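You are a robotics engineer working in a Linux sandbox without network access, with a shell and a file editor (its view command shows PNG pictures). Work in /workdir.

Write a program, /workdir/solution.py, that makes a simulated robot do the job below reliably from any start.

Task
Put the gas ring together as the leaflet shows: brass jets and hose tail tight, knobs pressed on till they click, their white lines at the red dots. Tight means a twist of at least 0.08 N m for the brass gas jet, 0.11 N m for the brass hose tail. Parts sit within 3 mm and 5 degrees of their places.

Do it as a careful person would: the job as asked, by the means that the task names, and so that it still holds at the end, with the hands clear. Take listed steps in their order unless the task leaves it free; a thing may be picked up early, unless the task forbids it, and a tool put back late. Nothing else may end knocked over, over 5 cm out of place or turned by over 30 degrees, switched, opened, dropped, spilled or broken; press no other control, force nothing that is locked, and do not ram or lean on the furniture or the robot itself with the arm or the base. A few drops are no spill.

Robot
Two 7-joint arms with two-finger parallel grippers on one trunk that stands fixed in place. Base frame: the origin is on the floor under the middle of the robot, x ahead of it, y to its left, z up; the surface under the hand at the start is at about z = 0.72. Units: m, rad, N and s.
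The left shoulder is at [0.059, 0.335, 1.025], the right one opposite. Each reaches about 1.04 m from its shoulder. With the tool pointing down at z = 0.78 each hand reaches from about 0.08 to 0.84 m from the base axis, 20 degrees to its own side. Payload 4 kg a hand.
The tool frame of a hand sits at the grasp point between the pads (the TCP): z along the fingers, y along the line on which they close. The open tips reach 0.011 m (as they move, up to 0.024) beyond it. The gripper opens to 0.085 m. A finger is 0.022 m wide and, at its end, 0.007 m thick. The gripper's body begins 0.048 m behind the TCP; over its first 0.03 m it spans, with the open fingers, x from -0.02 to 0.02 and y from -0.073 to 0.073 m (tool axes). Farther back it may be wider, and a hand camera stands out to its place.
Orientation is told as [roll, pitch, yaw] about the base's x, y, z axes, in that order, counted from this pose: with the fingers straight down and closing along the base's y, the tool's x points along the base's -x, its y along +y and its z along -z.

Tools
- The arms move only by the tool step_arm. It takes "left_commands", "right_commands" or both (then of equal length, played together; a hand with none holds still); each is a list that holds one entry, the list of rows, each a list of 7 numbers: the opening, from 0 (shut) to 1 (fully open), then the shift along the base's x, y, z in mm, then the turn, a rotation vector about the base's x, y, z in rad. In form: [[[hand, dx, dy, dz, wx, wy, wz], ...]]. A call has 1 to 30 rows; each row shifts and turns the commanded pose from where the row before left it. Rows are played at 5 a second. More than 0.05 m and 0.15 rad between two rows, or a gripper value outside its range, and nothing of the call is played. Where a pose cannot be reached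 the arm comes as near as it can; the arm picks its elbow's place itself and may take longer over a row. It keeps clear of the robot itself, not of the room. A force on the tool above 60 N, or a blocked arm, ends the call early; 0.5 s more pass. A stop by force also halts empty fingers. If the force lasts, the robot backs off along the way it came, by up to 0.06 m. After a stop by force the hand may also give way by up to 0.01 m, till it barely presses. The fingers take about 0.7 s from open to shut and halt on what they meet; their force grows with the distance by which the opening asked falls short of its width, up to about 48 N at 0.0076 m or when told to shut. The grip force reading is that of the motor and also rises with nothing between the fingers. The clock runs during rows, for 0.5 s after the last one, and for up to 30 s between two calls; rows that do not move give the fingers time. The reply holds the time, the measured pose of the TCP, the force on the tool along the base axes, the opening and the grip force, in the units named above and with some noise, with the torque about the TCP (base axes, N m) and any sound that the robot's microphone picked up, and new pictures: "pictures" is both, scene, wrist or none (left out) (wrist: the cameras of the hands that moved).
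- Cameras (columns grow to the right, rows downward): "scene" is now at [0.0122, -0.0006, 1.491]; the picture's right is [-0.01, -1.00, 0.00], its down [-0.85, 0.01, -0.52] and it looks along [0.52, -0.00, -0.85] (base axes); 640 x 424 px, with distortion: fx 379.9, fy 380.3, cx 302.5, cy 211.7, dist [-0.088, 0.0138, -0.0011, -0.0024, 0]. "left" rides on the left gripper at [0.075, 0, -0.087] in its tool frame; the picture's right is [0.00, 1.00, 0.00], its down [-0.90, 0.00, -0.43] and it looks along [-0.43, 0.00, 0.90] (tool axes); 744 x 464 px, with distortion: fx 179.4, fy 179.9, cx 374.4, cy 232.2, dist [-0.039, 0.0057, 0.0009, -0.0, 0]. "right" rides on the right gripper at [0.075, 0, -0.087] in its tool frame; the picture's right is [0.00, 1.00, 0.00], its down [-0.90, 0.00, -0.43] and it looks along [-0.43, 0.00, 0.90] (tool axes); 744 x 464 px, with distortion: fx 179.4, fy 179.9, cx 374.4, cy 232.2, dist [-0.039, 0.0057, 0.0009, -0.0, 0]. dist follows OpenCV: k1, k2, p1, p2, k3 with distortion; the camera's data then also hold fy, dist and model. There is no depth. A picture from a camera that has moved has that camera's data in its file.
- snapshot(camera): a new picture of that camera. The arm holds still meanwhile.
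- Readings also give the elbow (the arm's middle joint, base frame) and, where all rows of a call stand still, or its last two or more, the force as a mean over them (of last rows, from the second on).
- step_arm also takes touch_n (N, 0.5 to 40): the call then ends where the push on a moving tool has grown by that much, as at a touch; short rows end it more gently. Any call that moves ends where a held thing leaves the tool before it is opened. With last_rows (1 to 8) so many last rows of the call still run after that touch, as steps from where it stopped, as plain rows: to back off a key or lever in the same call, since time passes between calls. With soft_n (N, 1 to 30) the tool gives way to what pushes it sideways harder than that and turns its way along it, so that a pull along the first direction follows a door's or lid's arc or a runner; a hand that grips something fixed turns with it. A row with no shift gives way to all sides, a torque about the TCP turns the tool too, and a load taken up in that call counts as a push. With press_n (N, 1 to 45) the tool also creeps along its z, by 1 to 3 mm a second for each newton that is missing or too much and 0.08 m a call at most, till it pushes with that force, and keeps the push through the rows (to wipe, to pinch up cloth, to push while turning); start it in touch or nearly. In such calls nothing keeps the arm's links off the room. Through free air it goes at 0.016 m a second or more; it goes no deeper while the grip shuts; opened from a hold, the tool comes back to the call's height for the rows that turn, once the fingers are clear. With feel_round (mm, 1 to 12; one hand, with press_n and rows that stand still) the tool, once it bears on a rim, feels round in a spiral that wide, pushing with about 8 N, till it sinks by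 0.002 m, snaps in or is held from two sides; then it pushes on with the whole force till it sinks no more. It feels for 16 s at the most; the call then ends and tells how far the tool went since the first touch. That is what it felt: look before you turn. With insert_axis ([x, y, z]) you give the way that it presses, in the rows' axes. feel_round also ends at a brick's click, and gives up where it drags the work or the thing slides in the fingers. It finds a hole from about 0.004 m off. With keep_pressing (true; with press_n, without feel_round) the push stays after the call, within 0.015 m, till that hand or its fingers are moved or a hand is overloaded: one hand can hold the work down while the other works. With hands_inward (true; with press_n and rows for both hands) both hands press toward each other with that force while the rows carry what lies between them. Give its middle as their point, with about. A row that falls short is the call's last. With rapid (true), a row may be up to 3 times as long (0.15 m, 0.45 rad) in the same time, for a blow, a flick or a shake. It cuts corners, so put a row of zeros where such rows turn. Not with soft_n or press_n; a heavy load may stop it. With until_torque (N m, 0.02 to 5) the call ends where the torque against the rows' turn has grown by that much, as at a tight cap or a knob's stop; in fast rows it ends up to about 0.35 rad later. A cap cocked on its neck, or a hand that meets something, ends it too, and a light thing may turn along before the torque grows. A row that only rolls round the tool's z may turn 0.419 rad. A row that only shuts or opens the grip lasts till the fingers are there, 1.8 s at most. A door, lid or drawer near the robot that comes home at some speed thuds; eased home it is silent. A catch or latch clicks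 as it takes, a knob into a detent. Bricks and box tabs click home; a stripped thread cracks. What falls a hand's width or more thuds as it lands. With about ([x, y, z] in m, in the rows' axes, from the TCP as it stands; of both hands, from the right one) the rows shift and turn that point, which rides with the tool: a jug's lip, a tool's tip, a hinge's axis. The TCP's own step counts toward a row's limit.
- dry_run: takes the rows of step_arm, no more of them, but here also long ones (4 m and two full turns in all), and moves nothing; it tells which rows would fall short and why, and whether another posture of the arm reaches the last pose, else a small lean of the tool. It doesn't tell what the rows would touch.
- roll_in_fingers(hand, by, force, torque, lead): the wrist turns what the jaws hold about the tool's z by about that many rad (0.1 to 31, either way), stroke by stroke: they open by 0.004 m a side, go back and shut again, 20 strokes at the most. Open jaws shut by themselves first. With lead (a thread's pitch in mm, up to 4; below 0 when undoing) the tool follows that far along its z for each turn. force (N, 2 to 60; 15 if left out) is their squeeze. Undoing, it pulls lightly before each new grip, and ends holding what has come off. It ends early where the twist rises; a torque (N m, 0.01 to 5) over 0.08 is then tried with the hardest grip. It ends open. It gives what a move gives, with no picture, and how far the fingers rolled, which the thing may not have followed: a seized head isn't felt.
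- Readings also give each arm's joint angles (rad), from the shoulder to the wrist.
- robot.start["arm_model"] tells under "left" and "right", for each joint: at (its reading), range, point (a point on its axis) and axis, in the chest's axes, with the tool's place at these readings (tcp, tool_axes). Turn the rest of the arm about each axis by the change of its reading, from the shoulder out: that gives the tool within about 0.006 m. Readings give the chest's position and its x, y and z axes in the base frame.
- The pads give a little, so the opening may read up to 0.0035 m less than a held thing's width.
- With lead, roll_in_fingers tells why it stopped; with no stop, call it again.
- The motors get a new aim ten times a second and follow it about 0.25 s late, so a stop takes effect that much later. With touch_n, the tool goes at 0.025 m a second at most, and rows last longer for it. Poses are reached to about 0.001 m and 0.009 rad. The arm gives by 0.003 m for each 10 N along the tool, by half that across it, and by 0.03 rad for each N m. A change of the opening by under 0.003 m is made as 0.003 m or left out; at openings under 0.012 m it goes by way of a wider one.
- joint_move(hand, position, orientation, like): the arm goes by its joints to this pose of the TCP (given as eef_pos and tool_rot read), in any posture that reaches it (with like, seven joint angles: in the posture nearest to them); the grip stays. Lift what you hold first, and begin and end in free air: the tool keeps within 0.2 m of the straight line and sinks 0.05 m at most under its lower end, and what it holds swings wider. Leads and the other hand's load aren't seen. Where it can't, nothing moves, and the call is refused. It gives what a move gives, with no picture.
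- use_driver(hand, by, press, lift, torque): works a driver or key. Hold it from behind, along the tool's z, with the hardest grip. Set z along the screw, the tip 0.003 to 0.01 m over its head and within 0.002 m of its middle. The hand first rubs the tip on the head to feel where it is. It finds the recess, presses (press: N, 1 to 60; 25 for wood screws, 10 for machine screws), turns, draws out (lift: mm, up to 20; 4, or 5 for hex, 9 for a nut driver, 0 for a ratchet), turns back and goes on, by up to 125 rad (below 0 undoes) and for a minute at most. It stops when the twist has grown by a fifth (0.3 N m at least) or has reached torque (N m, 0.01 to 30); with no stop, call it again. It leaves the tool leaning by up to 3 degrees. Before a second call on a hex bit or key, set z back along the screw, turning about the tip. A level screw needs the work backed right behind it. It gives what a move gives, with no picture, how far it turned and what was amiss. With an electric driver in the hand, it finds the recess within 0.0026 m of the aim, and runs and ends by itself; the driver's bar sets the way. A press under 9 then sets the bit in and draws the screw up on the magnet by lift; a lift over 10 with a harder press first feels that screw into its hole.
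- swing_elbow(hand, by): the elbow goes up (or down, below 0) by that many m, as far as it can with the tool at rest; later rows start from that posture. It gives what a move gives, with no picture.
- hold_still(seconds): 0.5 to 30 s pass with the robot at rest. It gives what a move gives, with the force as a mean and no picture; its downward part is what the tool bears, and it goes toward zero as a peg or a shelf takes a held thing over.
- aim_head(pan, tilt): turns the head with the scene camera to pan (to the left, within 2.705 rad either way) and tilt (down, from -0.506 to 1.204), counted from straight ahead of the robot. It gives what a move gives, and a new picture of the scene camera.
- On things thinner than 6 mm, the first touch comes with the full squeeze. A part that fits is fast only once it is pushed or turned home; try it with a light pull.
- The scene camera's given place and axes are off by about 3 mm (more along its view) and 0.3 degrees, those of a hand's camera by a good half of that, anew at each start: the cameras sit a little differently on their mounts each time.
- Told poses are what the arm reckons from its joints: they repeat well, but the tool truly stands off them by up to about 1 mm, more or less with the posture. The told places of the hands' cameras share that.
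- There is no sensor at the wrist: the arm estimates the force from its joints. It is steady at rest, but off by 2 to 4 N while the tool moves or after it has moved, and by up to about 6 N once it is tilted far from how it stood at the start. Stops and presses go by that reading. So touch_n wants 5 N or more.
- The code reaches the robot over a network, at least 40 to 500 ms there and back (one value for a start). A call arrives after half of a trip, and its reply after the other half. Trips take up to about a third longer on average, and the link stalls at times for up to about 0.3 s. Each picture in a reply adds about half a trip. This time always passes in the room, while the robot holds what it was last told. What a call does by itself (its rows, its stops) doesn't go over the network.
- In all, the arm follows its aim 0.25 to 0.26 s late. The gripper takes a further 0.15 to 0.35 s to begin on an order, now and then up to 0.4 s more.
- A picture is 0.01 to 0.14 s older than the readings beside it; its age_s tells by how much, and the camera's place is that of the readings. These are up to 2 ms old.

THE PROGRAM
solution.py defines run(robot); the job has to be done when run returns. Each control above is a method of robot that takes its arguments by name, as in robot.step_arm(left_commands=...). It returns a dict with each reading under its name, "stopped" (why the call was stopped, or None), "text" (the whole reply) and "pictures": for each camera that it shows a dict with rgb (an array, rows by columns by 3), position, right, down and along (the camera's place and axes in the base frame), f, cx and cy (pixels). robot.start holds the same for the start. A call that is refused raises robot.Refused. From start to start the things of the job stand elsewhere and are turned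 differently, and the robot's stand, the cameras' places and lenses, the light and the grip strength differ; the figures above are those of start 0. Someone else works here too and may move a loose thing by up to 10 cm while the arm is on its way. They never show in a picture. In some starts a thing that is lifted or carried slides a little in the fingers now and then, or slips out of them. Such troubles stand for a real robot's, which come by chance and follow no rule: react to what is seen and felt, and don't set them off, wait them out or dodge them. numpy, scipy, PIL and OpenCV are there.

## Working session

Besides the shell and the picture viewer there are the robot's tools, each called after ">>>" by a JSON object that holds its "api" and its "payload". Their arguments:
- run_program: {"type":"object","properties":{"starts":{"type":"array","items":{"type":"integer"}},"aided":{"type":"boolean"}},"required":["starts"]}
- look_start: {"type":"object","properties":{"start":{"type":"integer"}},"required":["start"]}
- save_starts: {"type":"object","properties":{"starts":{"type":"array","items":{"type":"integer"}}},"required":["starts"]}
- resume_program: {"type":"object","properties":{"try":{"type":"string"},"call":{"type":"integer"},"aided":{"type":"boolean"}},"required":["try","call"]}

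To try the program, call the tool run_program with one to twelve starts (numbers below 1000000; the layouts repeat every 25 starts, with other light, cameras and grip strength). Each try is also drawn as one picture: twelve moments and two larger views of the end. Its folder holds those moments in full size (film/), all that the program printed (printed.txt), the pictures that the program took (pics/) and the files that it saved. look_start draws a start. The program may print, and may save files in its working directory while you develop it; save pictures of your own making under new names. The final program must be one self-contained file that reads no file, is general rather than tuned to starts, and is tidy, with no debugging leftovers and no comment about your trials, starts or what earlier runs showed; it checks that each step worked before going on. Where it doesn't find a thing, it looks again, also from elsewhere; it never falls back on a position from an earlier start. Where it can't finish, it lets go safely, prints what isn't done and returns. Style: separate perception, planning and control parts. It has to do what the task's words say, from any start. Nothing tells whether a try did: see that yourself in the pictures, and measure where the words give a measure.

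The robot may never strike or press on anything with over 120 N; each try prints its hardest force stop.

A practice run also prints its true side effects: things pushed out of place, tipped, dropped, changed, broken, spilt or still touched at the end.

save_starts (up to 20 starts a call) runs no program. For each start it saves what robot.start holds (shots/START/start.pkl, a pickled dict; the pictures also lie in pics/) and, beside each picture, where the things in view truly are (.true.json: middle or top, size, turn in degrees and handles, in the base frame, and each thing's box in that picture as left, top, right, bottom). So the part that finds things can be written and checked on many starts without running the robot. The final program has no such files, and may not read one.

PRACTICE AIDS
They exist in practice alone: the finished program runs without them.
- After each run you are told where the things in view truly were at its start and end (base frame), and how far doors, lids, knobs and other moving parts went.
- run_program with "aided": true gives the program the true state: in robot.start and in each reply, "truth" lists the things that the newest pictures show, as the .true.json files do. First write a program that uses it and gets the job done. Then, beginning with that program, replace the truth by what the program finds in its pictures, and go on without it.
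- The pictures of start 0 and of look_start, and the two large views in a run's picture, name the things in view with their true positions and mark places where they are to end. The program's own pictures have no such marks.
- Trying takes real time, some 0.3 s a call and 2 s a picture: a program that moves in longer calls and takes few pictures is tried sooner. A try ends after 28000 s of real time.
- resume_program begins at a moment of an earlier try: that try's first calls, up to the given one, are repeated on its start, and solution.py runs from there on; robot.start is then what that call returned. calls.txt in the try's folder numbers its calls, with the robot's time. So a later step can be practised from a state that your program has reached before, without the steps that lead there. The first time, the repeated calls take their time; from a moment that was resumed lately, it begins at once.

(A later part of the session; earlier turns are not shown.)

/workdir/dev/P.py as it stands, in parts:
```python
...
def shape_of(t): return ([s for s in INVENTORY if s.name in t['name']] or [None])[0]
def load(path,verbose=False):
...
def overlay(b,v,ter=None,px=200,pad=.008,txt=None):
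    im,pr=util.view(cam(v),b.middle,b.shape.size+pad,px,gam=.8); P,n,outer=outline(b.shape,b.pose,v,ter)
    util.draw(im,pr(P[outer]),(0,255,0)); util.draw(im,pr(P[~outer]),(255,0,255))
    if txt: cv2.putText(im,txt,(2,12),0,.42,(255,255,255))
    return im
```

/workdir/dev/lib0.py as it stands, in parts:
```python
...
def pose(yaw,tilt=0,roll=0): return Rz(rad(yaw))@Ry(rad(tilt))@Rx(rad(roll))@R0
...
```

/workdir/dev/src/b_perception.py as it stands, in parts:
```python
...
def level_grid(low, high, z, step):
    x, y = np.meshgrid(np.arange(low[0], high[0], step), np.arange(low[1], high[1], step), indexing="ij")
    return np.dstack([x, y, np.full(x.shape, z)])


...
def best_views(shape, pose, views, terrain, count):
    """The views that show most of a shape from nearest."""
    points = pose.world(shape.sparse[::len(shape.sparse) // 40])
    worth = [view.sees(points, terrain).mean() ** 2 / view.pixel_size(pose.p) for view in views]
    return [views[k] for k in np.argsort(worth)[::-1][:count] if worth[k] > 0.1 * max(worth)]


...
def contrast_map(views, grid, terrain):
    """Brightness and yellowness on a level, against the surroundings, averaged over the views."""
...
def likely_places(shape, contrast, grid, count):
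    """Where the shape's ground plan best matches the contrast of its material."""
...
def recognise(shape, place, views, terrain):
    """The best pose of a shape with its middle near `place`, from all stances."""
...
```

```bash
cd /workdir && cat dev/k3.py; cat dev/lib0.py; cat dev/collect2.py; cat dev/util.py; cat dev/tab.py
```

```text
import sys; sys.path.insert(0,'dev')
from lib0 import *
from scipy.optimize import least_squares
np.set_printoptions(precision=2,suppress=True,linewidth=200)
def fk(m,q):
    R=np.eye(3); t=np.array([0,0,1.025]); P=[];A=[]
    for a,p,d in zip(np.array(m['axis']),np.array(m['point']),q-np.array(m['at'])):
        P.append(R@p+t); A.append(R@a); Q=rot(a*d); t=t+R@(p-Q@p); R=R@Q
    return np.array(P),np.array(A),R@m['tcp']+t,R@np.array(m['tool_axes']).T
def follow(m,q,p1,R1,ph_hint,w,k0=0,qref=None):
    _,_,p0,Ra=fk(m,q); ax=np.cross(Ra[:,2],R1[:,2]); sw=ax/max(np.linalg.norm(ax),1e-9)*np.arctan2(np.linalg.norm(ax),Ra[:,2]@R1[:,2])
    M=(rot(sw)@Ra).T@R1; ph=np.arctan2(M[1,0],M[0,0]); ph+=2*np.pi*np.round((ph_hint-ph)/2/np.pi)
    n=int(max(np.linalg.norm(p1-p0)/.04,np.hypot(np.linalg.norm(sw),ph)/.14))+1
    for k in list(range(1,n+1))+[n]:
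        P,A,p,R=fk(m,q); J=np.r_[np.cross(A,p-P).T,A.T]
        e=np.r_[p0+(p1-p0)*k/n-p,Rot.from_matrix(rot(sw*k/n)@Ra@Rz(ph*k/n)@R.T).as_rotvec()]
        q=q+w*(np.linalg.pinv(J*w)@e)
    return q
D=[]
for s in (0,4,17,19):
    st=pickle.load(open(f'shots/{s}/start.pkl','rb')); L=pickle.load(open(f'runs/011_start{s}/log.pkl','rb'))
    for h in ('left','right'):
        E=[e['read'] for e in L if e['hand']==h and e['tag']!='start']
        for a,b in zip(E,E[1:]):
            q0=np.array(a[h+'_joint angles']); q1=np.array(b[h+'_joint angles']); m=st['arm_model'][h]; _,_,p,R=fk(m,q1)
            D.append((m,q0,p,R,(q1[6]-q0[6])*(1 if h=='left' else -1),q1,np.linalg.norm(p-b[h+'_eef_pos'])))
print('fk err',max(d[6] for d in D))
def res(x,D=D): return np.array([follow(*d[:5],np.exp(np.r_[x,0]))-d[5] for d in D])
r=res(np.zeros(6)); print(r[:15]); print(np.sqrt((r**2).mean(0)),np.abs(r).max(0))
o=least_squares(lambda x:res(x,D[::3]).ravel(),np.zeros(6),max_nfev=8); print(np.exp(o.x)); r=res(o.x); print(np.sqrt((r**2).mean(0)),np.abs(r).max(0))
import numpy as np, pickle, json
from scipy.spatial.transform import Rotation as Rot
R0=np.diag([-1.,1,-1]); rad=np.radians
def rot(v): return Rot.from_rotvec(v).as_matrix()
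def Rz(a): return rot([0,0,a])
def Ry(a): return rot([0,a,0])
def Rx(a): return rot([a,0,0])
def tip(w): return .011+np.sqrt(.0575**2-(.037-(.085-w)/2)**2)-.044
def unit(v): return v/np.linalg.norm(v)
def wrist(h,p,R,swivel=0.6):
    sg=1 if h=='left' else -1
    S=np.array([.06,.33*sg,1.025]); z=R[:,2]; W=np.array(p)-.3095*z; d=np.linalg.norm(W-S); u=(W-S)/d
    a=min((.4208**2-.3143**2+d*d)/(2*d),.4208); r=np.sqrt(.4208**2-a*a)
    up=unit(np.array([0,0,1.])-u*u[2]); out=sg*np.cross(up,u)
    f=unit(W-(S+a*u+r*(np.cos(swivel)*up+np.sin(swivel)*out)))
    n=unit(np.cross(f,z)); y=-R[:,1]
    return d,np.arccos(f@z),np.arctan2(np.cross(n,y)@z,n@y)
def pose(yaw,tilt=0,roll=0): return Rz(rad(yaw))@Ry(rad(tilt))@Rx(rad(roll))@R0
class Arm:
    def __init__(s,robot,h):
        s.r=robot; s.h=h; s.take(robot.start); s.open=float(np.clip(robot.start[h+'_opening']/.085,0,1)) if robot.start[h+'_finger_force']<5 else 0; s.rebase()
    def rebase(s): s.cp=s.p.copy(); s.cR=s.R.copy()
    def take(s,d):
        s.d=d; s.p=np.array(d[s.h+'_eef_pos']); s.R=Rot.from_euler('xyz',d[s.h+'_tool_rot']).as_matrix()@R0
    def rows(s,rows,**kw):
        d=s.r.step_arm(**{s.h+'_commands':[[[float(x) for x in r] for r in rows]]},**kw); s.take(d)
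        for r in rows: s.cp=s.cp+np.array(r[1:4])/1000; s.cR=rot(r[4:])@s.cR
        if d['stopped'] or 'out of reach' in d['text'] or 'press_n' in kw or 'about' in kw: s.rebase()
        return d
    def go(s,p=None,R=None,o=None,step=0.04,turn=0.14,fix=True,**kw):
        if o is not None: s.open=o
        R=s.cR if R is None else R; p=s.cp if p is None else p
        dp=np.array(p)-s.cp; ax=np.cross(s.cR[:,2],R[:,2]); sw=ax/max(np.linalg.norm(ax),1e-9)*np.arctan2(np.linalg.norm(ax),s.cR[:,2]@R[:,2])
        M=(rot(sw)@s.cR).T@R; ph=np.arctan2(M[1,0],M[0,0]); want=wrist(s.h,p,R)[2]-s.d[s.h+'_joint angles'][6]*(1 if s.h=='left' else -1)
        ph+=2*np.pi*np.round((want-ph)/2/np.pi)
        n=max(1,int(np.ceil(max(np.linalg.norm(dp)/step,np.hypot(np.linalg.norm(sw),ph)/turn))))
        Rs=[rot(sw*k/n)@s.cR@Rz(ph*k/n) for k in range(n+1)]
        rows=[[s.open,*(dp*1000/n),*Rot.from_matrix(Rs[k+1]@Rs[k].T).as_rotvec()] for k in range(n)]
        while rows:
            d=s.rows(rows[:30],**kw); rows=rows[30:]
            if d['stopped'] or 'out of reach' in d['text']: break
        e=(s.p-p)*1000; er=Rot.from_matrix(s.R@R.T).as_rotvec()
        if fix and not d['stopped'] and 1.0<np.linalg.norm(e)<8:
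            s.cp=s.p.copy(); return s.go(p,R,fix=False)
        if np.abs(e).max()>1.5 or np.abs(er).max()>0.015 or d['stopped']: s.show(f'go err {e.round(1)} {er.round(3)}')
        if np.abs(e).max()>15 and not kw and step>0.005: raise RuntimeError('lost')
        return d
    def up(s,dz,**kw): return s.go(s.cp+[0,0,dz],**kw)
    def snap(s,name=None,near=None):
        d=s.r.snapshot(camera=s.h)
        if name:
            l=[t for t in d['truth'] if name in t['name']]; near=s.p if near is None else near
            if l:
                t=min(l,key=lambda t:np.linalg.norm(np.array(t['centre'])-near)); print('   ',t['name'],t['centre'],'yaw',t['yaw'],'tilt',t['tilt'],t['foot_top_z']); return t
            print('    not seen',name)
    def show(s,tag,d=None):
        d=d or s.d; h=s.h
        extra=[l[:130] for l in d['text'].split('\n') if not any(l.startswith(k) for k in ('clock','left_','right_','chest','head','left joints allow','right joints allow','stops so'))]
        print(tag,'t',d.get('clock'),'p',d[h+'_eef_pos'],'r',d[h+'_tool_rot'],'F',d[h+'_contact_force'],'T',d[h+'_torque'],'o',d[h+'_opening'],d[h+'_finger_force'],'J4/7',d[h+'_joint angles'][3],d[h+'_joint angles'][6],extra or '')
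    def grip(s,w):
        s.open=float(np.clip(w/0.085,0,1)); d=s.rows([[s.open,0,0,0,0,0,0]])
        if d[s.h+'_finger_force']>3: print('   grip',d[s.h+'_opening'],d[s.h+'_finger_force'])
        return d
    def call(s,name,**kw):
        d=getattr(s.r,name)(**kw); s.take(d); s.show(name)
        if name!='hold_still': s.rebase()
        return d
    def pick(s,name,c,ztip,w,R=R0,sq=0.02,zs=0.86):
        s.go([c[0],c[1],zs],R,o=min(1,(w+0.016)/.085)); t=s.snap(name,c); c=t['centre']
        s.go([c[0],c[1],zs],R); s.go([c[0],c[1],ztip+tip(w)],R,step=0.02); s.grip(max(0,w-sq)); s.snap(name); s.go([c[0],c[1],zs],R); return s.snap(name)
    def snd(s): return [l for l in s.d['text'].split('\n') if not any(l.startswith(k) for k in ('clock','left_','right_','chest','head','left joints allow','right joints allow','stops so'))] or ''
def lean_pose(yaw,lean,az):
    a=rad(az); return rot(rad(lean)*np.array([np.sin(a),-np.cos(a),0]))@Rz(rad(yaw))@R0
LOG=[]
def keep(d,h,tag):
    LOG.append(dict(tag=tag,hand=h,pic=d['pictures'][h],truth=d.get('truth'),read={k:v for k,v in d.items() if k not in('pictures','truth','text')}))
def shot(A,tag):
    d=A.r.step_arm(pictures='wrist',**{A.h+'_commands':[[[A.open,0,0,0,0,0,0]]]}); A.take(d); keep(d,A.h,tag)
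def look(A,T,q,yaw,tag,lean=0,az=None,o=0):
    sg=1 if A.h=='left' else -1
    az0=np.degrees(np.arctan2(T[1]-.33*sg,T[0]-.06))
    while True:
        R=lean_pose(yaw*sg,lean,az0+(az or 0)); p=np.array(T)-R@q
        if wrist(A.h,p,R)[0]<0.70: break
        lean+=2; az=None if az is None else az*0.9
    p[2]=max(p[2],0.85)
    A.go(p,R,o=o,fix=False); shot(A,tag)
def run(robot):
    L=Arm(robot,'left'); Rr=Arm(robot,'right')
    for h in ('left','right','scene'): keep(robot.start,h,'start')
    ys=[t['centre'][1] for t in robot.start['truth'] if 'table gas' in t['name']]
    y0=ys[0] if ys else 0.143
    park=lambda A,sg: A.go([0.38,sg*0.36+y0*0.5,0.98],pose(sg*25),fix=False)
    park(Rr,-1)
    for A,sg in ((L,1),(Rr,-1)):
        for k,(x,lean) in enumerate(((0.53,0),(0.69,10),(0.82,25))):
            for dy in (0.07,0.23,0.39)[::1 if k%2 else -1]:
                look(A,[x,y0+sg*dy,0.73],[0.03,0,0.14],20,'survey%d'%k,lean)
        T=[0.619,y0+0.025,0.772]
        look(A,T,[0.03,0,0.09],20,'cal',28,50*sg,o=1)
        for yaw in (20,110,200,290): look(A,T,[0.03,0,0.075],yaw,'cal',o=1)
        look(A,T,[0.03,0,0.09],200,'cal',28,-20*sg,o=1)
        A.go([0.5,y0+sg*0.2,0.92],pose(sg*100),fix=False); park(A,sg)
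    d=robot.aim_head(pan=float(np.arctan2(y0,0.65)),tilt=0.85); d['pictures']; keep(d,'scene','scene')
    pickle.dump(LOG,open('log.pkl','wb'))
import cv2, numpy as np, json, pickle, glob, os
def crop(path,box,s,out):
    im=cv2.imread(path); x0,y0,x1,y1=box
    c=cv2.resize(im[y0:y1,x0:x1],None,fx=s,fy=s,interpolation=cv2.INTER_CUBIC); cv2.imwrite(out,c)
def grid(ims,n,out):
    h=max(i.shape[0] for i in ims); w=max(i.shape[1] for i in ims)
    rows=(len(ims)+n-1)//n
    G=np.zeros((rows*h,n*w,3),np.uint8)
    for k,i in enumerate(ims):
        if i.ndim==2: i=cv2.cvtColor(i,cv2.COLOR_GRAY2BGR)
        G[k//n*h:k//n*h+i.shape[0],k%n*w:k%n*w+i.shape[1]]=i
    cv2.imwrite(out,G)
class Cam:
    def __init__(s,d,rgb=None):
        s.p=np.array(d['position'],float); s.R=np.array([d['right'],d['down'],d['along']],float)
        u,_,vt=np.linalg.svd(s.R); s.R=u@vt
        s.K=np.array([[d['f'],0,d['cx']],[0,d.get('fy',d['f']),d['cy']],[0,0,1.]]); s.D=np.array(d.get('dist',[0]*5),float); s.rgb=rgb
    @staticmethod
    def load(path):
        path=path[:-4] if path.endswith('.png') else path
        return Cam(json.load(open(path+'.json')),cv2.imread(path+'.png')[:,:,::-1].copy())
    def proj(s,P):
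        P=np.asarray(P,float); q=(P-s.p)@s.R.T; z=np.maximum(q[...,2],1e-6); x=q[...,0]/z; y=q[...,1]/z
        r2=x*x+y*y; k1,k2,p1,p2,k3=s.D; f=1+k1*r2+k2*r2*r2+k3*r2**3
        return np.stack([s.K[0,0]*(x*f+2*p1*x*y+p2*(r2+2*x*x))+s.K[0,2], s.K[1,1]*(y*f+p1*(r2+2*y*y)+2*p2*x*y)+s.K[1,2]],-1)
    def ray(s,uv):
        uv=np.asarray(uv,float); n=cv2.undistortPointsIter(uv.reshape(-1,1,2),s.K,s.D,None,None,(3,40,1e-9)).reshape(-1,2)
        d=np.c_[n,np.ones(len(n))]@s.R; return (d/np.linalg.norm(d,axis=1,keepdims=True)).reshape(uv.shape[:-1]+(3,))
    def hit(s,uv,z):
        d=s.ray(uv); return s.p+d*((z-s.p[2])/d[...,2])[...,None]
def view(c,P,half,px=600,gam=0.75,axis_up=(0,0,1)):
    """virtual pinhole view centred on P; returns image and projector"""
    P=np.array(P,float); d=P-c.p; D=np.linalg.norm(d); d/=D
    r=np.cross(d,axis_up)
    if np.linalg.norm(r)<0.05: r=np.cross(d,[1,0,0])
    r/=np.linalg.norm(r); dn=np.cross(d,r)
    t=(np.arange(px)-(px-1)/2)*2*half/px
    G=P+t[None,:,None]*r+t[:,None,None]*dn
    uv=c.proj(G).astype(np.float32)
    im=cv2.remap(c.rgb,uv[...,0],uv[...,1],cv2.INTER_CUBIC)[:,:,::-1]
    im=(255*(im/255.)**gam).astype(np.uint8).copy()
    def pr(Q):
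        q=np.asarray(Q,float)-c.p; k=D/(q@d)
        return np.stack([q@r*k,q@dn*k],-1)*px/(2*half)+(px-1)/2
    return im,pr
def circ(C,r,ax=(0,0,1),n=72):
    ax=np.array(ax,float); u=np.cross(ax,[1,0,0] if abs(ax[0])<0.8 else [0,1,0]); u/=np.linalg.norm(u); v=np.cross(ax,u)
    a=np.linspace(0,2*np.pi,n); return np.array(C)+r*(np.cos(a)[:,None]*u+np.sin(a)[:,None]*v)
def draw(im,pts,col=(0,255,0),dots=True):
    if dots:
        for p in pts.reshape(-1,2):
            if np.all(np.abs(p)<5000): cv2.circle(im,(int(p[0]*16),int(p[1]*16)),14,col,-1,cv2.LINE_AA,4)
    else: cv2.polylines(im,[np.round(pts*16).astype(np.int32)],False,col,1,cv2.LINE_AA,4)
def tri(cams,uvs):
    A=np.zeros((3,3)); b=np.zeros(3); M=[]
    for c,uv in zip(cams,uvs):
        d=c.ray(np.array(uv,float)); m=np.eye(3)-np.outer(d,d); A+=m; b+=m@c.p; M.append(m)
    X=np.linalg.solve(A,b); return X,[np.linalg.norm(m@(X-c.p))*1000 for m,c in zip(M,cams)]
import json,collections,pickle
T=collections.defaultdict(list)
for s in range(28):
    seen={}
    for c in ('scene','left','right'):
        for t in json.load(open(f'shots/{s}/pics/000_{c}.true.json'))['things']:
            seen[(t['name'],tuple(t['centre']))]=t
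    for t in seen.values(): T[t['name']].append((s,t))
    d=pickle.load(open(f'shots/{s}/start.pkl','rb'))
    print(s,len(seen),d['left_eef_pos'],d['right_eef_pos'],d['chest position'],d['head pan, tilt'],[ (round(p['f']),p['rgb'].shape[:2]) for p in d['pictures'].values()])
for n,l in T.items():
    print(n, set(tuple(t['size']) for s,t in l))
    print('  '.join(f"{s}:({t['centre'][0]*1000:.0f},{t['centre'][1]*1000:.0f},{t['centre'][2]*1000:.0f})y{t['yaw']:.0f}"+(f"T{t['tilt']}" if t['tilt'] else '') for s,t in l))
```

View /workdir/dev/v/a.png

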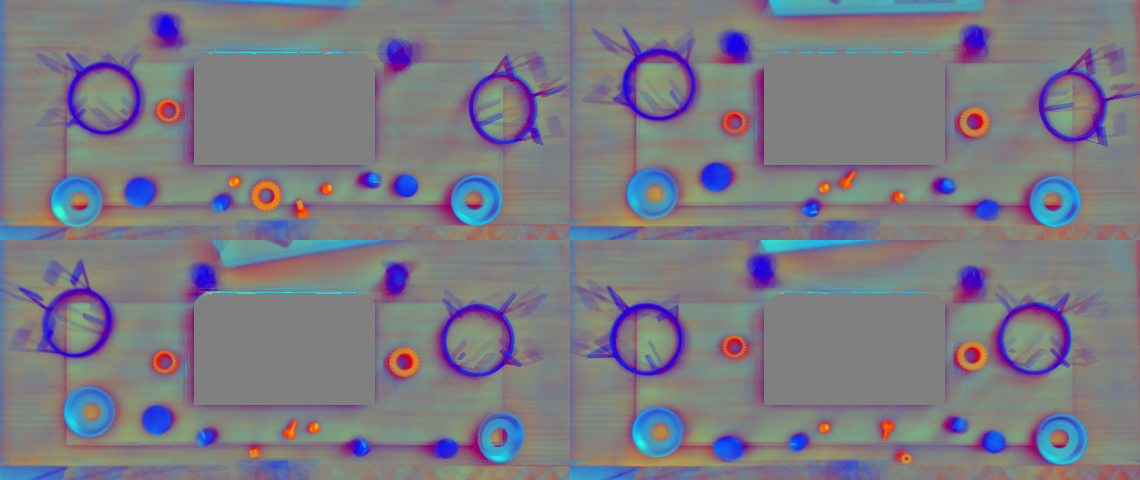

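View /workdir/start0/pics/000_scene.png

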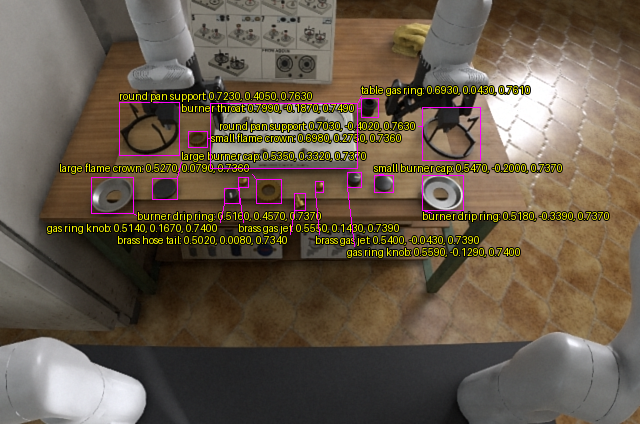

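```bash
cd /workdir && python dev/tab.py | tail -22 | cut -c1-1500; python - <<'E'
import pickle,json
L=pickle.load(open('runs/011_start17/log.pkl','rb'))
print(L[5]['truth'][:3]); print(L[5]['read']); print({k:v for k,v in L[5]['pic'].items() if k!='rgb'})
E
```

```text
burner drip ring {(0.1, 0.1, 0.015)}
0:(516,457,737)y-20  0:(518,-339,737)y71  1:(561,465,737)y2  1:(551,-347,737)y-87  2:(568,418,737)y-90  2:(552,-370,737)y-93  3:(611,422,737)y3  3:(538,-369,737)y-81  4:(532,345,737)y-168  4:(516,-456,737)y-153  5:(524,460,737)y-105  5:(523,-349,737)y-119  6:(549,465,737)y109  6:(533,-403,736)y-106T13  7:(558,520,737)y161  7:(549,-331,737)y47  8:(543,463,737)y-17  8:(515,-404,735)y-17T11  9:(568,418,737)y-90  9:(528,-407,736)y109T12  10:(558,462,737)y46  10:(542,-313,737)y175  11:(543,397,737)y-167  11:(527,-321,737)y-103  12:(539,495,737)y177  12:(534,-252,737)y-17  13:(518,461,737)y-111  13:(568,-328,737)y128  14:(547,385,737)y61  14:(537,-374,737)y92  15:(560,449,737)y111  15:(517,-405,735)y165T11  16:(546,450,737)y-141  16:(537,-352,737)y-68  17:(575,432,737)y121  17:(524,-390,736)y74T13  18:(538,534,737)y93  18:(521,-242,737)y-17  19:(535,435,737)y47  19:(521,-369,737)y145  20:(599,424,737)y122  20:(523,-380,737)y-82  21:(532,420,737)y-121  21:(563,-388,737)y24  22:(522,453,737)y-161  22:(550,-374,737)y-128  23:(563,381,737)y-120  23:(544,-479,737)y72  24:(551,367,737)y-105  24:(568,-432,737)y-90  25:(516,457,737)y-20  25:(518,-339,737)y71  26:(561,465,737)y2  26:(551,-347,737)y-87  27:(568,418,737)y-90  27:(552,-370,737)y-93
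burner throat {(0.046, 0.046, 0.038)}
0:(856,276,739)y90  0:(799,-187,749)y-136  1:(847,315,739)y-109  1:(845,-188,739)y-7  2:(791,281,749)y66  2:(790,-193,749)y0  3:(839,177,739)y103  3:(824,-198,739)y-118  4:(822,176,739)y1  4:(835,-298,739)y-22  5:(838,282,739)y-179  5:(832,-190,739)y-138  6:(786,275,749)y-60  6:(760,-192,749)y-90  7:(760,328,749)y-90  7:(848,-91,739)y167  8:(784,300,749)y-106  8:(821,-195,739)y79  9:(830,331,739)y82  9:(760,-192,749)y-90  10:(850,276,739)y-142  10:(823,-138,739)y173  11:(760,278,749)y-90  11:(819,-192,739)y56  12:(843,410,739)y12  12:(760,-92,749)y-90  13:(818,316,744)y165T20  13:(760,-142,749)y-90  14:(794,233,749)y13  14:(760,-242,749)y-90  15:(833,103,739)y-178  15:(770,-210,749)y-179  16:(831,245,739)y2  16:(785,-206,749)y-7  17:(837,200,739)y96  17:(841,-180,740)y-133T80  18:(773,447,749)y145  18:(835,-100,739)y-36  19:(854,225,739)y115  19:(834,-194,739)y-125  20:(796,313,749)y-28  20:(760,-192,749)y-90  21:(836,258,741)y49T80  21:(839,-131,739)y59  22:(852,224,739)y169  22:(817,-193,744)y175T21  23:(842,226,739)y-47  23:(859,-251,739)y11  24:(845,156,739)y-148  24:(760,-292,749)y-90  25:(856,276,739)y90  25:(799,-187,749)y-136  26:(847,315,739)y-109  26:(845,-188,739)y-7  27:(791,281,749)y66  27:(790,-193,749)y0
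large flame crown {(0.06, 0.06, 0.012)}
0:(527,79,736)y5  1:(675,-197,736)y-90  2:(675,-197,736)y-90  3:(675,-197,736)y-90  4:(675,-297,736)y-90  5:(675,-197,736)y-90  6:(675,-197,736)y-90  7:(691,-204,736)y-103  8:(560,-294,736)y91  9:(675,-197,736)y-90  10:(675,-147,736)y-90  11:(675,-197,736)y-90  12:(675,-97,736)y-90  13:(675,-147,736)y-90  14:(675,-247,736)y-90  15:(695,-192,736)y-92  16:(675,-197,736)y-90  17:(675,-197,736)y-90  18:(675,-97,736)y-90  19:(688,-192,736)y-166  20:(675,-197,736)y-90  21:(675,-197,736)y-90  22:(675,-197,736)y-90  23:(585,-310,736)y174  24:(675,-297,736)y-90  25:(527,79,736)y5  26:(675,-197,736)y-90  27:(675,-197,736)y-90
large burner cap {(0.058, 0.058, 0.015)}
0:(535,332,737)y-36  1:(555,305,737)y-33  2:(576,289,737)y-3  3:(502,280,734)y-120T27  4:(565,219,737)y-179  5:(521,290,737)y94  6:(501,343,734)y92T26  7:(539,353,737)y-88  8:(540,274,737)y157  9:(537,271,737)y134  10:(535,320,737)y33  11:(538,296,737)y-89  12:(543,393,737)y89  13:(524,330,737)y84  14:(575,255,737)y-90  15:(602,282,737)y-50  16:(534,298,737)y97  17:(559,297,737)y-33  18:(562,381,737)y70  19:(501,296,734)y71T26  20:(575,305,737)y-90  21:(532,275,737)y7  22:(548,277,737)y-177  23:(551,199,737)y-131  24:(551,236,737)y26  25:(535,332,737)y-36  26:(555,305,737)y-33  27:(576,289,737)y-3
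round pan support {(0.144, 0.144, 0.066)}
0:(723,405,763)y-90  0:(703,-402,763)y-21T8  1:(760,465,761)y-46T6  1:(723,-319,763)y-90  2:(748,427,763)y64  2:(723,-319,763)y-90  3:(806,449,760)y55T5  3:(725,-338,763)y170  4:(751,335,763)y-8  4:(709,-502,763)y55T8  5:(765,419,763)y125  5:(723,-319,763)y-90  6:(777,472,760)y98T6  6:(705,-391,763)y179  7:(764,468,763)y-61  7:(725,-328,763)y3  8:(782,444,761)y65T6  8:(714,-361,763)y-94  9:(716,463,763)y11  9:(710,-369,763)y140  10:(794,464,763)y-5  10:(723,-269,763)y-90  11:(723,405,763)y-90  11:(723,-319,763)y-90  12:(730,569,763)y162  12:(723,-219,763)y-90  13:(736,456,763)y-6  13:(723,-269,763)y-90  14:(777,397,761)y-149T6  14:(723,-369,763)y-90  15:(788,483,759)y114T5  15:(709,-409,762)y0T7  16:(784,382,763)y-154  16:(723,-319,763)y-90  17:(758,464,761)y111T6  17:(719,-346,763)y95  18:(745,583,761)y-1T6  18:(723,-219,763)y-90  19:(721,460,763)y-106  19:(723,-319,763)y-90  20:(777,442,761)y4T7  20:(723,-319,763)y-90  21:(779,436,761)y23T7  21:(723,-319,763)y-90  22:(773,481,760)y-136T5  22:(723,-319,763)y-90  23:(742,374,761)y-155T7  23:(722,-336,763)y80  24:(752,321,763)y135  24:(723,-419,763)y-90  25:(723,405,763)y-90  25:(703,-402,763)y-21T8  26:(760,465,761)y-46T6  26:(723,-319,763)y-90  27:(748,427,763)y64  27:(723,-319,763)y-90
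small flame crown {(0.047, 0.047, 0.012)}
0:(698,275,736)y5  1:(675,283,736)y-90  2:(675,283,736)y-90  3:(698,266,736)y-4  4:(675,183,736)y-90  5:(604,305,736)y101  6:(676,298,736)y134  7:(675,333,736)y-90  8:(669,295,736)y135  9:(656,305,736)y-51  10:(667,526,736)y-176  11:(675,283,736)y-90  12:(685,433,736)y-135  13:(649,332,736)y166  14:(675,233,736)y-90  15:(692,287,736)y11  16:(623,272,736)y-152  17:(675,283,736)y-90  18:(675,383,736)y-90  19:(706,283,736)y-26  20:(520,233,736)y-107  21:(675,283,736)y-90  22:(675,283,736)y-90  23:(667,196,736)y81  24:(675,183,736)y-90  25:(698,275,736)y5  26:(675,283,736)y-90  27:(675,283,736)y-90
small burner cap {(0.045, 0.045, 0.015)}
0:(547,-200,737)y-64  1:(574,-232,737)y-157  2:(581,-228,737)y-36  3:(560,-262,737)y5  4:(500,-324,733)y-131T26  5:(501,-225,734)y161T29  6:(521,-278,737)y-18  7:(516,-180,737)y-98  8:(503,-207,735)y-134T35  9:(524,-229,737)y-88  10:(549,-142,737)y-104  11:(590,-201,737)y15  12:(501,-82,734)y-158T29  13:(538,-161,737)y-30  14:(537,-199,737)y-90  15:(533,-222,737)y-145  16:(502,-181,734)y-68T30  17:(503,-282,734)y-155T32  18:(512,-100,737)y-93  19:(515,-234,737)y115  20:(515,-180,737)y-151  21:(575,-219,737)y-90  22:(589,-201,737)y-171  23:(501,-318,734)y160T29  24:(522,-285,737)y87  25:(547,-200,737)y-64  26:(574,-232,737)y-157  27:(581,-228,737)y-36
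brass gas jet {(0.019, 0.019, 0.018)}
0:(555,143,739)y-1  0:(540,-43,739)y0  1:(518,134,739)y165  1:(553,1,739)y-117  2:(516,89,739)y104  2:(539,-112,739)y-84  3:(564,100,739)y46  3:(543,-17,739)y-90  4:(543,3,739)y-90  4:(524,-147,739)y59  5:(535,80,739)y-146  5:(566,2,739)y94  6:(543,103,739)y-90  6:(489,-12,729)y-94T90  7:(543,153,739)y-90  7:(533,18,739)y105  8:(533,88,739)y-59  8:(555,-33,739)y-88  9:(543,103,739)y-90  9:(552,23,739)y-144  10:(535,136,739)y32  10:(521,53,739)y-31  11:(557,83,739)y8  11:(518,-79,739)y65  12:(543,203,739)y-90  12:(525,127,739)y56  13:(561,154,739)y-97  13:(545,4,739)y112  14:(518,49,739)y67  14:(488,-47,729)y-89T90  15:(543,103,739)y-90  15:(519,-76,739)y83  16:(518,71,739)y-139  16:(543,-17,739)y-90  17:(489,105,729)y104T90  17:(543,-17,739)y-90  18:(552,196,739)y-105  18:(543,83,739)y-90  19:(543,103,739)y-90  19:(481,-61,729)y34T180  20:(519,62,739)y-121  20:(521,-44,739)y-76  21:(543,103,739)y-90  21:(543,-17,739)y-90  22:(543,138,739)y97  22:(560,-48,739)y39  23:(539,36,739)y3  23:(518,-134,739)y-107  24:(534,-12,739)y69  24:(529,-163,739)y-125  25:(555,143,739)y-1  25:(540,-43,739)y0  26:(518,134,739)y165  26:(553,1,739)y-117  27:(516,89,739)y104  27:(539,-112,739)y-84
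gas ring knob {(0.033, 0.033, 0.02)}
0:(514,167,740)y12  0:(559,-129,740)y81  1:(532,209,740)y33  1:(543,-132,740)y-119  2:(520,190,740)y-25  2:(530,-159,740)y-109  3:(540,183,740)y-115  3:(527,-76,740)y-47  4:(500,30,736)y94T27  4:(547,-238,740)y105  5:(511,155,740)y-78  5:(517,-32,740)y-143  6:(549,163,740)y56  6:(560,-144,740)y99  7:(534,199,740)y-107  7:(534,-66,740)y33  8:(555,171,740)y62  8:(526,-107,740)y-109  9:(540,183,740)y-115  9:(553,-160,740)y-45  10:(540,233,740)y-115  10:(539,-21,740)y124  11:(540,183,740)y-115  11:(524,-186,740)y-98  12:(556,274,740)y16  12:(540,3,740)y-65  13:(500,248,736)y-18T27  13:(543,-91,740)y-76  14:(532,163,740)y81  14:(499,-97,736)y-165T25  15:(561,201,740)y-180  15:(503,-153,737)y131T36  16:(542,211,740)y-75  16:(501,-74,736)y164T28  17:(525,197,740)y-162  17:(503,-110,737)y159T32  18:(500,239,736)y-93T26  18:(512,-31,740)y-109  19:(515,155,740)y-95  19:(549,-161,740)y-35  20:(547,170,740)y-4  20:(521,-113,740)y168  21:(540,183,740)y-115  21:(531,-61,740)y168  22:(526,213,740)y-4  22:(555,-126,740)y93  23:(540,83,740)y-115  23:(514,-215,740)y179  24:(501,107,737)y-159T29  24:(531,-217,740)y-152  25:(514,167,740)y12  25:(559,-129,740)y81  26:(532,209,740)y33  26:(543,-132,740)y-119  27:(520,190,740)y-25  27:(530,-159,740)y-109
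brass hose tail {(0.022, 0.022, 0.036)}
0:(502,8,734)y138T78  1:(560,76,739)y-1T106  2:(543,43,748)y-90  3:(478,110,729)y-69T106  4:(561,-46,739)y-84T105  5:(543,43,748)y-90  6:(540,67,739)y169T105  7:(506,74,734)y-157T129  8:(555,28,739)y-146T106  9:(556,62,739)y-175T106  10:(543,93,748)y-90  11:(549,-29,739)y49T106  12:(545,164,739)y-75T106  13:(556,91,739)y171T106  14:(550,3,739)y95T106  15:(487,22,729)y176T106  16:(501,7,733)y161T79  17:(541,27,739)y-28T106  18:(543,143,748)y-90  19:(537,-22,739)y-142T105  20:(514,22,738)y-169T111  21:(548,20,739)y-92T106  22:(506,55,734)y138T78  23:(518,-18,739)y-57T106  24:(563,-75,739)y-178T106  25:(502,8,734)y138T78  26:(560,76,739)y-1T106  27:(543,43,748)y-90
table gas ring {(0.36, 0.204, 0.063)}
0:(693,43,761)y-90  1:(693,43,761)y-90  2:(693,43,761)y-90  3:(693,43,761)y-90  4:(693,-57,761)y-90  5:(693,43,761)y-90  6:(693,43,761)y-90  7:(693,93,761)y-90  8:(693,43,761)y-90  9:(693,43,761)y-90  10:(693,93,761)y-90  11:(693,43,761)y-90  13:(693,93,761)y-90  14:(693,-7,761)y-90  15:(693,43,761)y-90  16:(693,43,761)y-90  17:(693,43,761)y-90  18:(693,143,761)y-90  19:(693,43,761)y-90  20:(693,43,761)y-90  21:(693,43,761)y-90  22:(693,43,761)y-90  23:(693,-57,761)y-90  24:(693,-57,761)y-90  25:(693,43,761)y-90  26:(693,43,761)y-90  27:(693,43,761)y-90
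[{'name': 'burner drip ring', 'centre': [0.575, 0.432, 0.737], 'size': [0.1, 0.1, 0.015], 'yaw': 121.0, 'tilt': 0, 'foot_top_z': [0.73, 0.745]}, {'name': 'burner throat', 'centre': [0.837, 0.2, 0.739], 'size': [0.046, 0.046, 0.038], 'yaw': 96.0, 'tilt': 0, 'foot_top_z': [0.72, 0.758]}, {'name': 'large flame crown', 'centre': [0.675, -0.197, 0.736], 'size': [0.06, 0.06, 0.012], 'yaw': -90.0, 'tilt': 0, 'foot_top_z': [0.73, 0.742]}]
{'stopped': None, 'clock': 10.8, 'left_eef_pos': [0.5578, 0.1235, 0.8701], 'left_tool_rot': [0.002, -0.002, 0.349], 'left_contact_force': [0.6, -2.0, -0.1], 'left_mean force': [0.6, -2.0, -0.19], 'left_torque': [0.1, 0.37, 0.11], 'left_opening': 0.0, 'left_finger_force': 30.7, 'left_joint angles': [0.213, 0.731, -0.318, 1.415, 0.248, 1.033, 2.211], 'left_elbow': [0.3341, 0.2769, 1.3388], 'right_eef_pos': [0.3803, -0.3382, 0.9805], 'right_tool_rot': [-0.004, 0.0, -0.44], 'right_contact_force': [0.2, 0.2, 0.0], 'right_mean force': [0.27, 0.23, 0.09], 'right_torque': [-0.19, 0.12, 0.0], 'right_opening': 0.0853, 'right_finger_force': 0.1, 'right_joint angles': [-0.913, 0.243, -1.058, 1.944, 0.243, 1.091, 2.456], 'right_elbow': [0.1118, -0.4111, 1.4349], "left joints allow a turn about the tool's z of": [1.396, -6.283], 'chest position': [-0.0001, -0.0, 1.0248], 'chest axes': [[1.0, 0.0, 0.0], [0.0, 1.0, 0.0], [0.0, 0.0, 1.0]], 'head pan, tilt': [-0.017, 0.883]}
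{'position': array([0.4863, 0.098 , 0.9574]), 'right': array([-0.3411,  0.94  ,  0.0022]), 'down': array([0.848 , 0.3066, 0.4323]), 'along': array([ 0.4057,  0.1494, -0.9017]), 'f': 179.4, 'cx': 374.4, 'cy': 232.2, 'fy': 179.9, 'dist': array([-0.039 ,  0.0057,  0.0009, -0.    ,  0.    ]), 'model': 'radial', 'age_s': 0.044}
```

```bash
cd /workdir && cat > dev/t2.py <<'E'
exec(open('dev/P.py').read())
for s in sys.argv[1:]:
    t0=time.time(); V,T,st,ter,_=load(f'runs/011_start{s}/log.pkl',True); V=[v for v in V if v.tag.startswith('survey') or v.tag=='cal']; t1=time.time()
    grid=level_grid((.44,st.p[1]-.57),(.92,st.p[1]+.57),.74,.002); C=contrast_map(V,grid,ter)
    ims=[]
    for sh in INVENTORY:
        t1=time.time(); pl=likely_places(sh,C,grid,INVENTORY[sh]+5); out=[]
        for p in pl:
            b=recognise(sh,p,V,ter); t=min(T,key=lambda t:np.linalg.norm(b.middle-t['centre']))
            e=(b.middle-t['centre'])*1000
            if shape_of(t) is sh and np.linalg.norm(e)<15:
                out.append(f"*{b.score:.2f} e{e.round(1)} tilt {np.degrees(b.pose.tilt):.0f}/{t['tilt']}")
                for v in best_views(sh,b.pose,V,ter,2): ims.append(overlay(b,v,ter,px=160))
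            else: out.append(f"{b.score:.2f}({t['name'][-9:] if np.linalg.norm(e)<30 else '-'})")
        print(f'{sh.name:18s} {time.time()-t1:.1f}s',' '.join(out))
    util.grid(ims,8,f'dev/v/r{s}.png')
E
python dev/t2.py 0 4 17 19
```

```text
stove [692.51  45.05 772.  ] [('left', array([ 0.67, -0.66, -2.1 ,  0.44, -0.1 ,  0.06]), array([692.97,  43.15, 772.22]), np.float64(-0.04)), ('right', array([-1.69,  1.59,  0.22, -0.69,  1.07,  0.09]), array([693.67,  43.56, 773.45]), np.float64(-0.11))]
gas jet            1.5s *0.75 e[-0.1  0.2 -0.6] tilt 2/0 *0.71 e[0.1 0.5 0.1] tilt 1/0 0.54(hose tail) 0.40(ame crown) 0.42(ame crown) 0.41(drip ring) 0.39(ame crown)
hose tail          1.7s 0.44(s gas jet) 0.47(s gas jet) *0.64 e[-0.2  0.7 -0.3] tilt 79/78 0.37(drip ring) 0.40(drip ring) 0.34(ame crown)
knob               2.3s 0.52(ame crown) *0.64 e[-0.3  0.5  0.1] tilt 2/0 *0.73 e[0.  0.3 0.1] tilt 0/0 0.45(er throat) 0.34(urner cap) 0.40(-) 0.48(er throat)
drip ring          1.7s *0.61 e[ 0.2 -0.2  0.5] tilt 1/0 *0.62 e[-0.  -0.2  1.2] tilt 1/0 0.27(-) 0.25(-) 0.23(-) 0.24(hose tail) 0.24(s gas jet)
burner throat      2.3s 0.53(urner cap) *0.69 e[-0.2 -0.6  0.1] tilt 1/0 0.26(ring knob) 0.29(ring knob) *0.66 e[ 0.3 -0.6 -0. ] tilt 0/0 0.35(urner cap) 0.37(-)
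large flame crown  0.8s *0.57 e[-0.1  0.4 -0.1] tilt 2/0 0.38(ame crown) 0.33(-) 0.35(-) 0.35(-) 0.30(-)
small flame crown  0.9s 0.30(ame crown) *0.61 e[-0.3 -0.2  0.5] tilt 1/0 0.27(hose tail) 0.33(-) 0.28(hose tail) 0.31(-)
large burner cap   0.8s *0.62 e[-0.2 -0.1  1.2] tilt 1/0 0.39(urner cap) 0.41(er throat) 0.36(er throat) 0.36(ring knob) 0.26(-)
small burner cap   0.8s *0.63 e[0.3 0.2 0.5] tilt 1/0 0.59(er throat) 0.40(ring knob) 0.34(ring knob) 0.38(er throat) 0.40(urner cap)
pan support        4.0s *0.64 e[-0.1 -0.2  0.1] tilt 0/0 *0.69 e[ 0.2  0.  -0.6] tilt 8/8 0.28(-) 0.29(-) 0.26(-) 0.26(-) 0.24(-)
stove [694.35 -52.99 772.  ] [('left', array([ 2.88, -0.1 , -2.35,  0.29,  0.5 ,  0.21]), array([692.94, -56.52, 771.88]), np.float64(-0.03)), ('right', array([0.37, 0.36, 0.12, 0.41, 1.09, 0.45]), array([693.37, -56.98, 772.54]), np.float64(0.02))]
gas jet            1.4s *0.72 e[-0.   0.6 -0.2] tilt 2/0 0.53(hose tail) *0.74 e[-0.1  0.3 -0.8] tilt 1/0 0.44(drip ring) 0.36(hose tail) 0.43(drip ring) 0.40(drip ring)
hose tail          1.7s *0.67 e[-0.1  0.2 -0.9] tilt 104/105 0.46(s gas jet) 0.37(s gas jet) 0.37(drip ring) 0.39(drip ring) 0.30(ame crown)
knob               2.6s 0.63(ame crown) *0.66 e[ 0.2  0.3 -0.5] tilt 26/27 *0.73 e[-0.2  0.2 -0.7] tilt 0/0 0.38(urner cap) 0.44(er throat) 0.42(-) 0.41(er throat)
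drip ring          1.7s *0.62 e[-0.1 -0.   1.1] tilt 0/0 *0.62 e[-0.2  0.3  1.8] tilt 1/0 0.24(-) 0.26(-) 0.25(er throat) 0.27(-) 0.29(-)
burner throat      2.3s *0.66 e[-0.5  0.8 -0.6] tilt 1/0 0.33(urner cap) *0.63 e[ 0.   0.5 -1.1] tilt 1/0 0.28(ring knob) 0.33(urner cap) 0.34(ring knob) 0.33(-)
large flame crown  0.9s *0.67 e[ 0.   0.3 -0.8] tilt 1/0 0.30(ame crown) 0.32(-) 0.34(-) 0.32(-) 0.27(-)
small flame crown  1.0s *0.67 e[-0.2  0.8 -0.2] tilt 179/0 0.36(ame crown) 0.32(-) 0.24(hose tail) 0.31(-) 0.25(hose tail)
large burner cap   0.8s *0.67 e[-0.2  0.7  0.8] tilt 0/0 0.41(er throat) 0.35(er throat) 0.46(urner cap) 0.29(ring knob) 0.34(-)
small burner cap   0.9s 0.62(er throat) *0.67 e[-0.9 -0.1  0. ] tilt 26/26 0.54(er throat) 0.38(ring knob) 0.36(urner cap) 0.41(ring knob)
pan support        4.2s *0.64 e[-0.3  0.7 -0.1] tilt 0/0 *0.70 e[-0.1  0.6 -0.3] tilt 8/8 0.26(-) 0.30(-) 0.23(-) 0.30(-) 0.23(-)
stove [690.3   42.56 772.  ] [('left', array([-2.64, -0.13, -0.95, -0.42,  0.08,  0.12]), array([693.06,  43.21, 772.12]), np.float64(0.0)), ('right', array([-0.28,  0.05, -0.98, -0.58, -0.01, -0.17]), array([693.36,  42.47, 771.55]), np.float64(-0.27))]
gas jet            1.4s *0.72 e[-0.2  0.7 -0.1] tilt 1/0 0.49(hose tail) *0.60 e[ 0.6 -0.2 -0.3] tilt 16/90 0.37(hose tail) 0.43(drip ring) 0.38(ame crown) 0.34(ame crown)
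hose tail          1.8s 0.51(s gas jet) 0.43(hose tail) 0.42(s gas jet) 0.32(drip ring) 0.33(drip ring) 0.36(ame crown)
knob               2.5s 0.62(ame crown) *0.63 e[-0.9  0.7  0.1] tilt 33/32 0.38(urner cap) *0.65 e[ 0.1  0.6 -0.1] tilt 2/0 0.44(er throat) 0.47(er throat) 0.42(-)
drip ring          1.6s *0.64 e[ 0.1 -0.1  1.1] tilt 1/0 *0.58 e[-0.3  0.4  0.4] tilt 13/13 0.28(-) 0.26(-) 0.30(-) 0.27(-) 0.25(urner cap)
burner throat      2.2s 0.47(urner cap) 0.32(ring knob) *0.64 e[ 0.1 -0.1 -0.1] tilt 0/0 *0.66 e[-0.3 -0.4  0.2] tilt 81/80 0.43(ring knob) 0.38(urner cap) 0.33(urner cap)
large flame crown  1.0s *0.65 e[ 0.1  0.7 -0.3] tilt 1/0 0.28(ame crown) 0.30(s gas jet) 0.23(hose tail) 0.29(-) 0.25(-)
small flame crown  1.1s *0.64 e[ 0.2 -0.1  0.7] tilt 1/0 0.33(ame crown) 0.28(hose tail) 0.26(hose tail) 0.31(drip ring) 0.33(drip ring)
large burner cap   0.8s *0.65 e[0.  0.  0.9] tilt 0/0 0.41(er throat) 0.32(er throat) 0.44(urner cap) 0.36(ring knob) 0.32(ring knob)
small burner cap   0.9s *0.60 e[-1.4  0.9  0.8] tilt 32/32 0.37(ring knob) 0.49(er throat) 0.38(er throat) 0.38(ring knob) 0.40(urner cap)
pan support        4.0s *0.64 e[-0.5  1.  -0.1] tilt 0/0 *0.66 e[ 0.3 -0.  -0.3] tilt 6/6 0.26(-) 0.22(-) 0.27(-) 0.28(-) 0.29(-)
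stove [693.15  45.26 772.  ] [('left', array([ 0.94, -1.13, -0.52, -0.05, -0.05, -0.03]), array([692.92,  43.18, 772.38]), np.float64(0.02)), ('right', array([-0.48,  0.7 ,  1.28, -0.09,  1.12,  0.63]), array([691.59,  42.88, 771.49]), np.float64(0.14))]
gas jet            1.5s 0.53(hose tail) *0.71 e[-0.2 -0.   0.5] tilt 2/0 *0.72 e[-0.2 -0.2  0.8] tilt 179/180 0.42(drip ring) 0.43(drip ring) 0.42(drip ring) 0.36(hose tail)
hose tail          1.8s *0.67 e[-0.5 -0.2  0.2] tilt 104/105 0.41(s gas jet) 0.47(s gas jet) 0.37(drip ring) 0.37(drip ring) 0.34(ame crown)
knob               2.6s 0.55(ame crown) *0.67 e[-0.3  0.2  0.4] tilt 2/0 *0.72 e[-0.  -0.2  1.3] tilt 1/0 0.40(er throat) 0.39(er throat) 0.38(-) 0.39(-)
drip ring          1.7s *0.63 e[-0.3 -0.1  1.5] tilt 1/0 *0.62 e[0.  0.6 3.7] tilt 0/0 0.25(-) 0.30(-) 0.25(-) 0.24(-) 0.22(-)
burner throat      2.3s 0.52(urner cap) 0.28(ring knob) *0.64 e[-0.6  0.7 -0.8] tilt 2/0 *0.65 e[-0.2  0.2 -0.5] tilt 1/0 0.28(ring knob) 0.33(urner cap) 0.32(-)
large flame crown  0.8s *0.64 e[-0.4  0.3  0.5] tilt 1/0 0.38(ame crown) 0.30(-) 0.32(-) 0.25(hose tail) 0.25(hose tail)
small flame crown  1.1s *0.64 e[-0.1  0.3 -0.2] tilt 2/0 0.33(ame crown) 0.31(-) 0.25(hose tail) 0.31(hose tail) 0.35(drip ring)
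large burner cap   0.8s 0.37(er throat) *0.69 e[-0.1  0.3  0.5] tilt 26/26 0.44(urner cap) 0.31(er throat) 0.29(ring knob) 0.35(ring knob)
small burner cap   0.8s *0.62 e[-0.1  0.8  6.9] tilt 11/0 0.37(ring knob) 0.57(er throat) 0.54(er throat) 0.36(ring knob) 0.40(urner cap)
pan support        4.0s *0.67 e[-0.4  0.2  0.2] tilt 0/0 *0.62 e[-0.   0.8  0.7] tilt 1/0 0.27(-) 0.26(-) 0.25(-) 0.24(-) 0.25(-)
```

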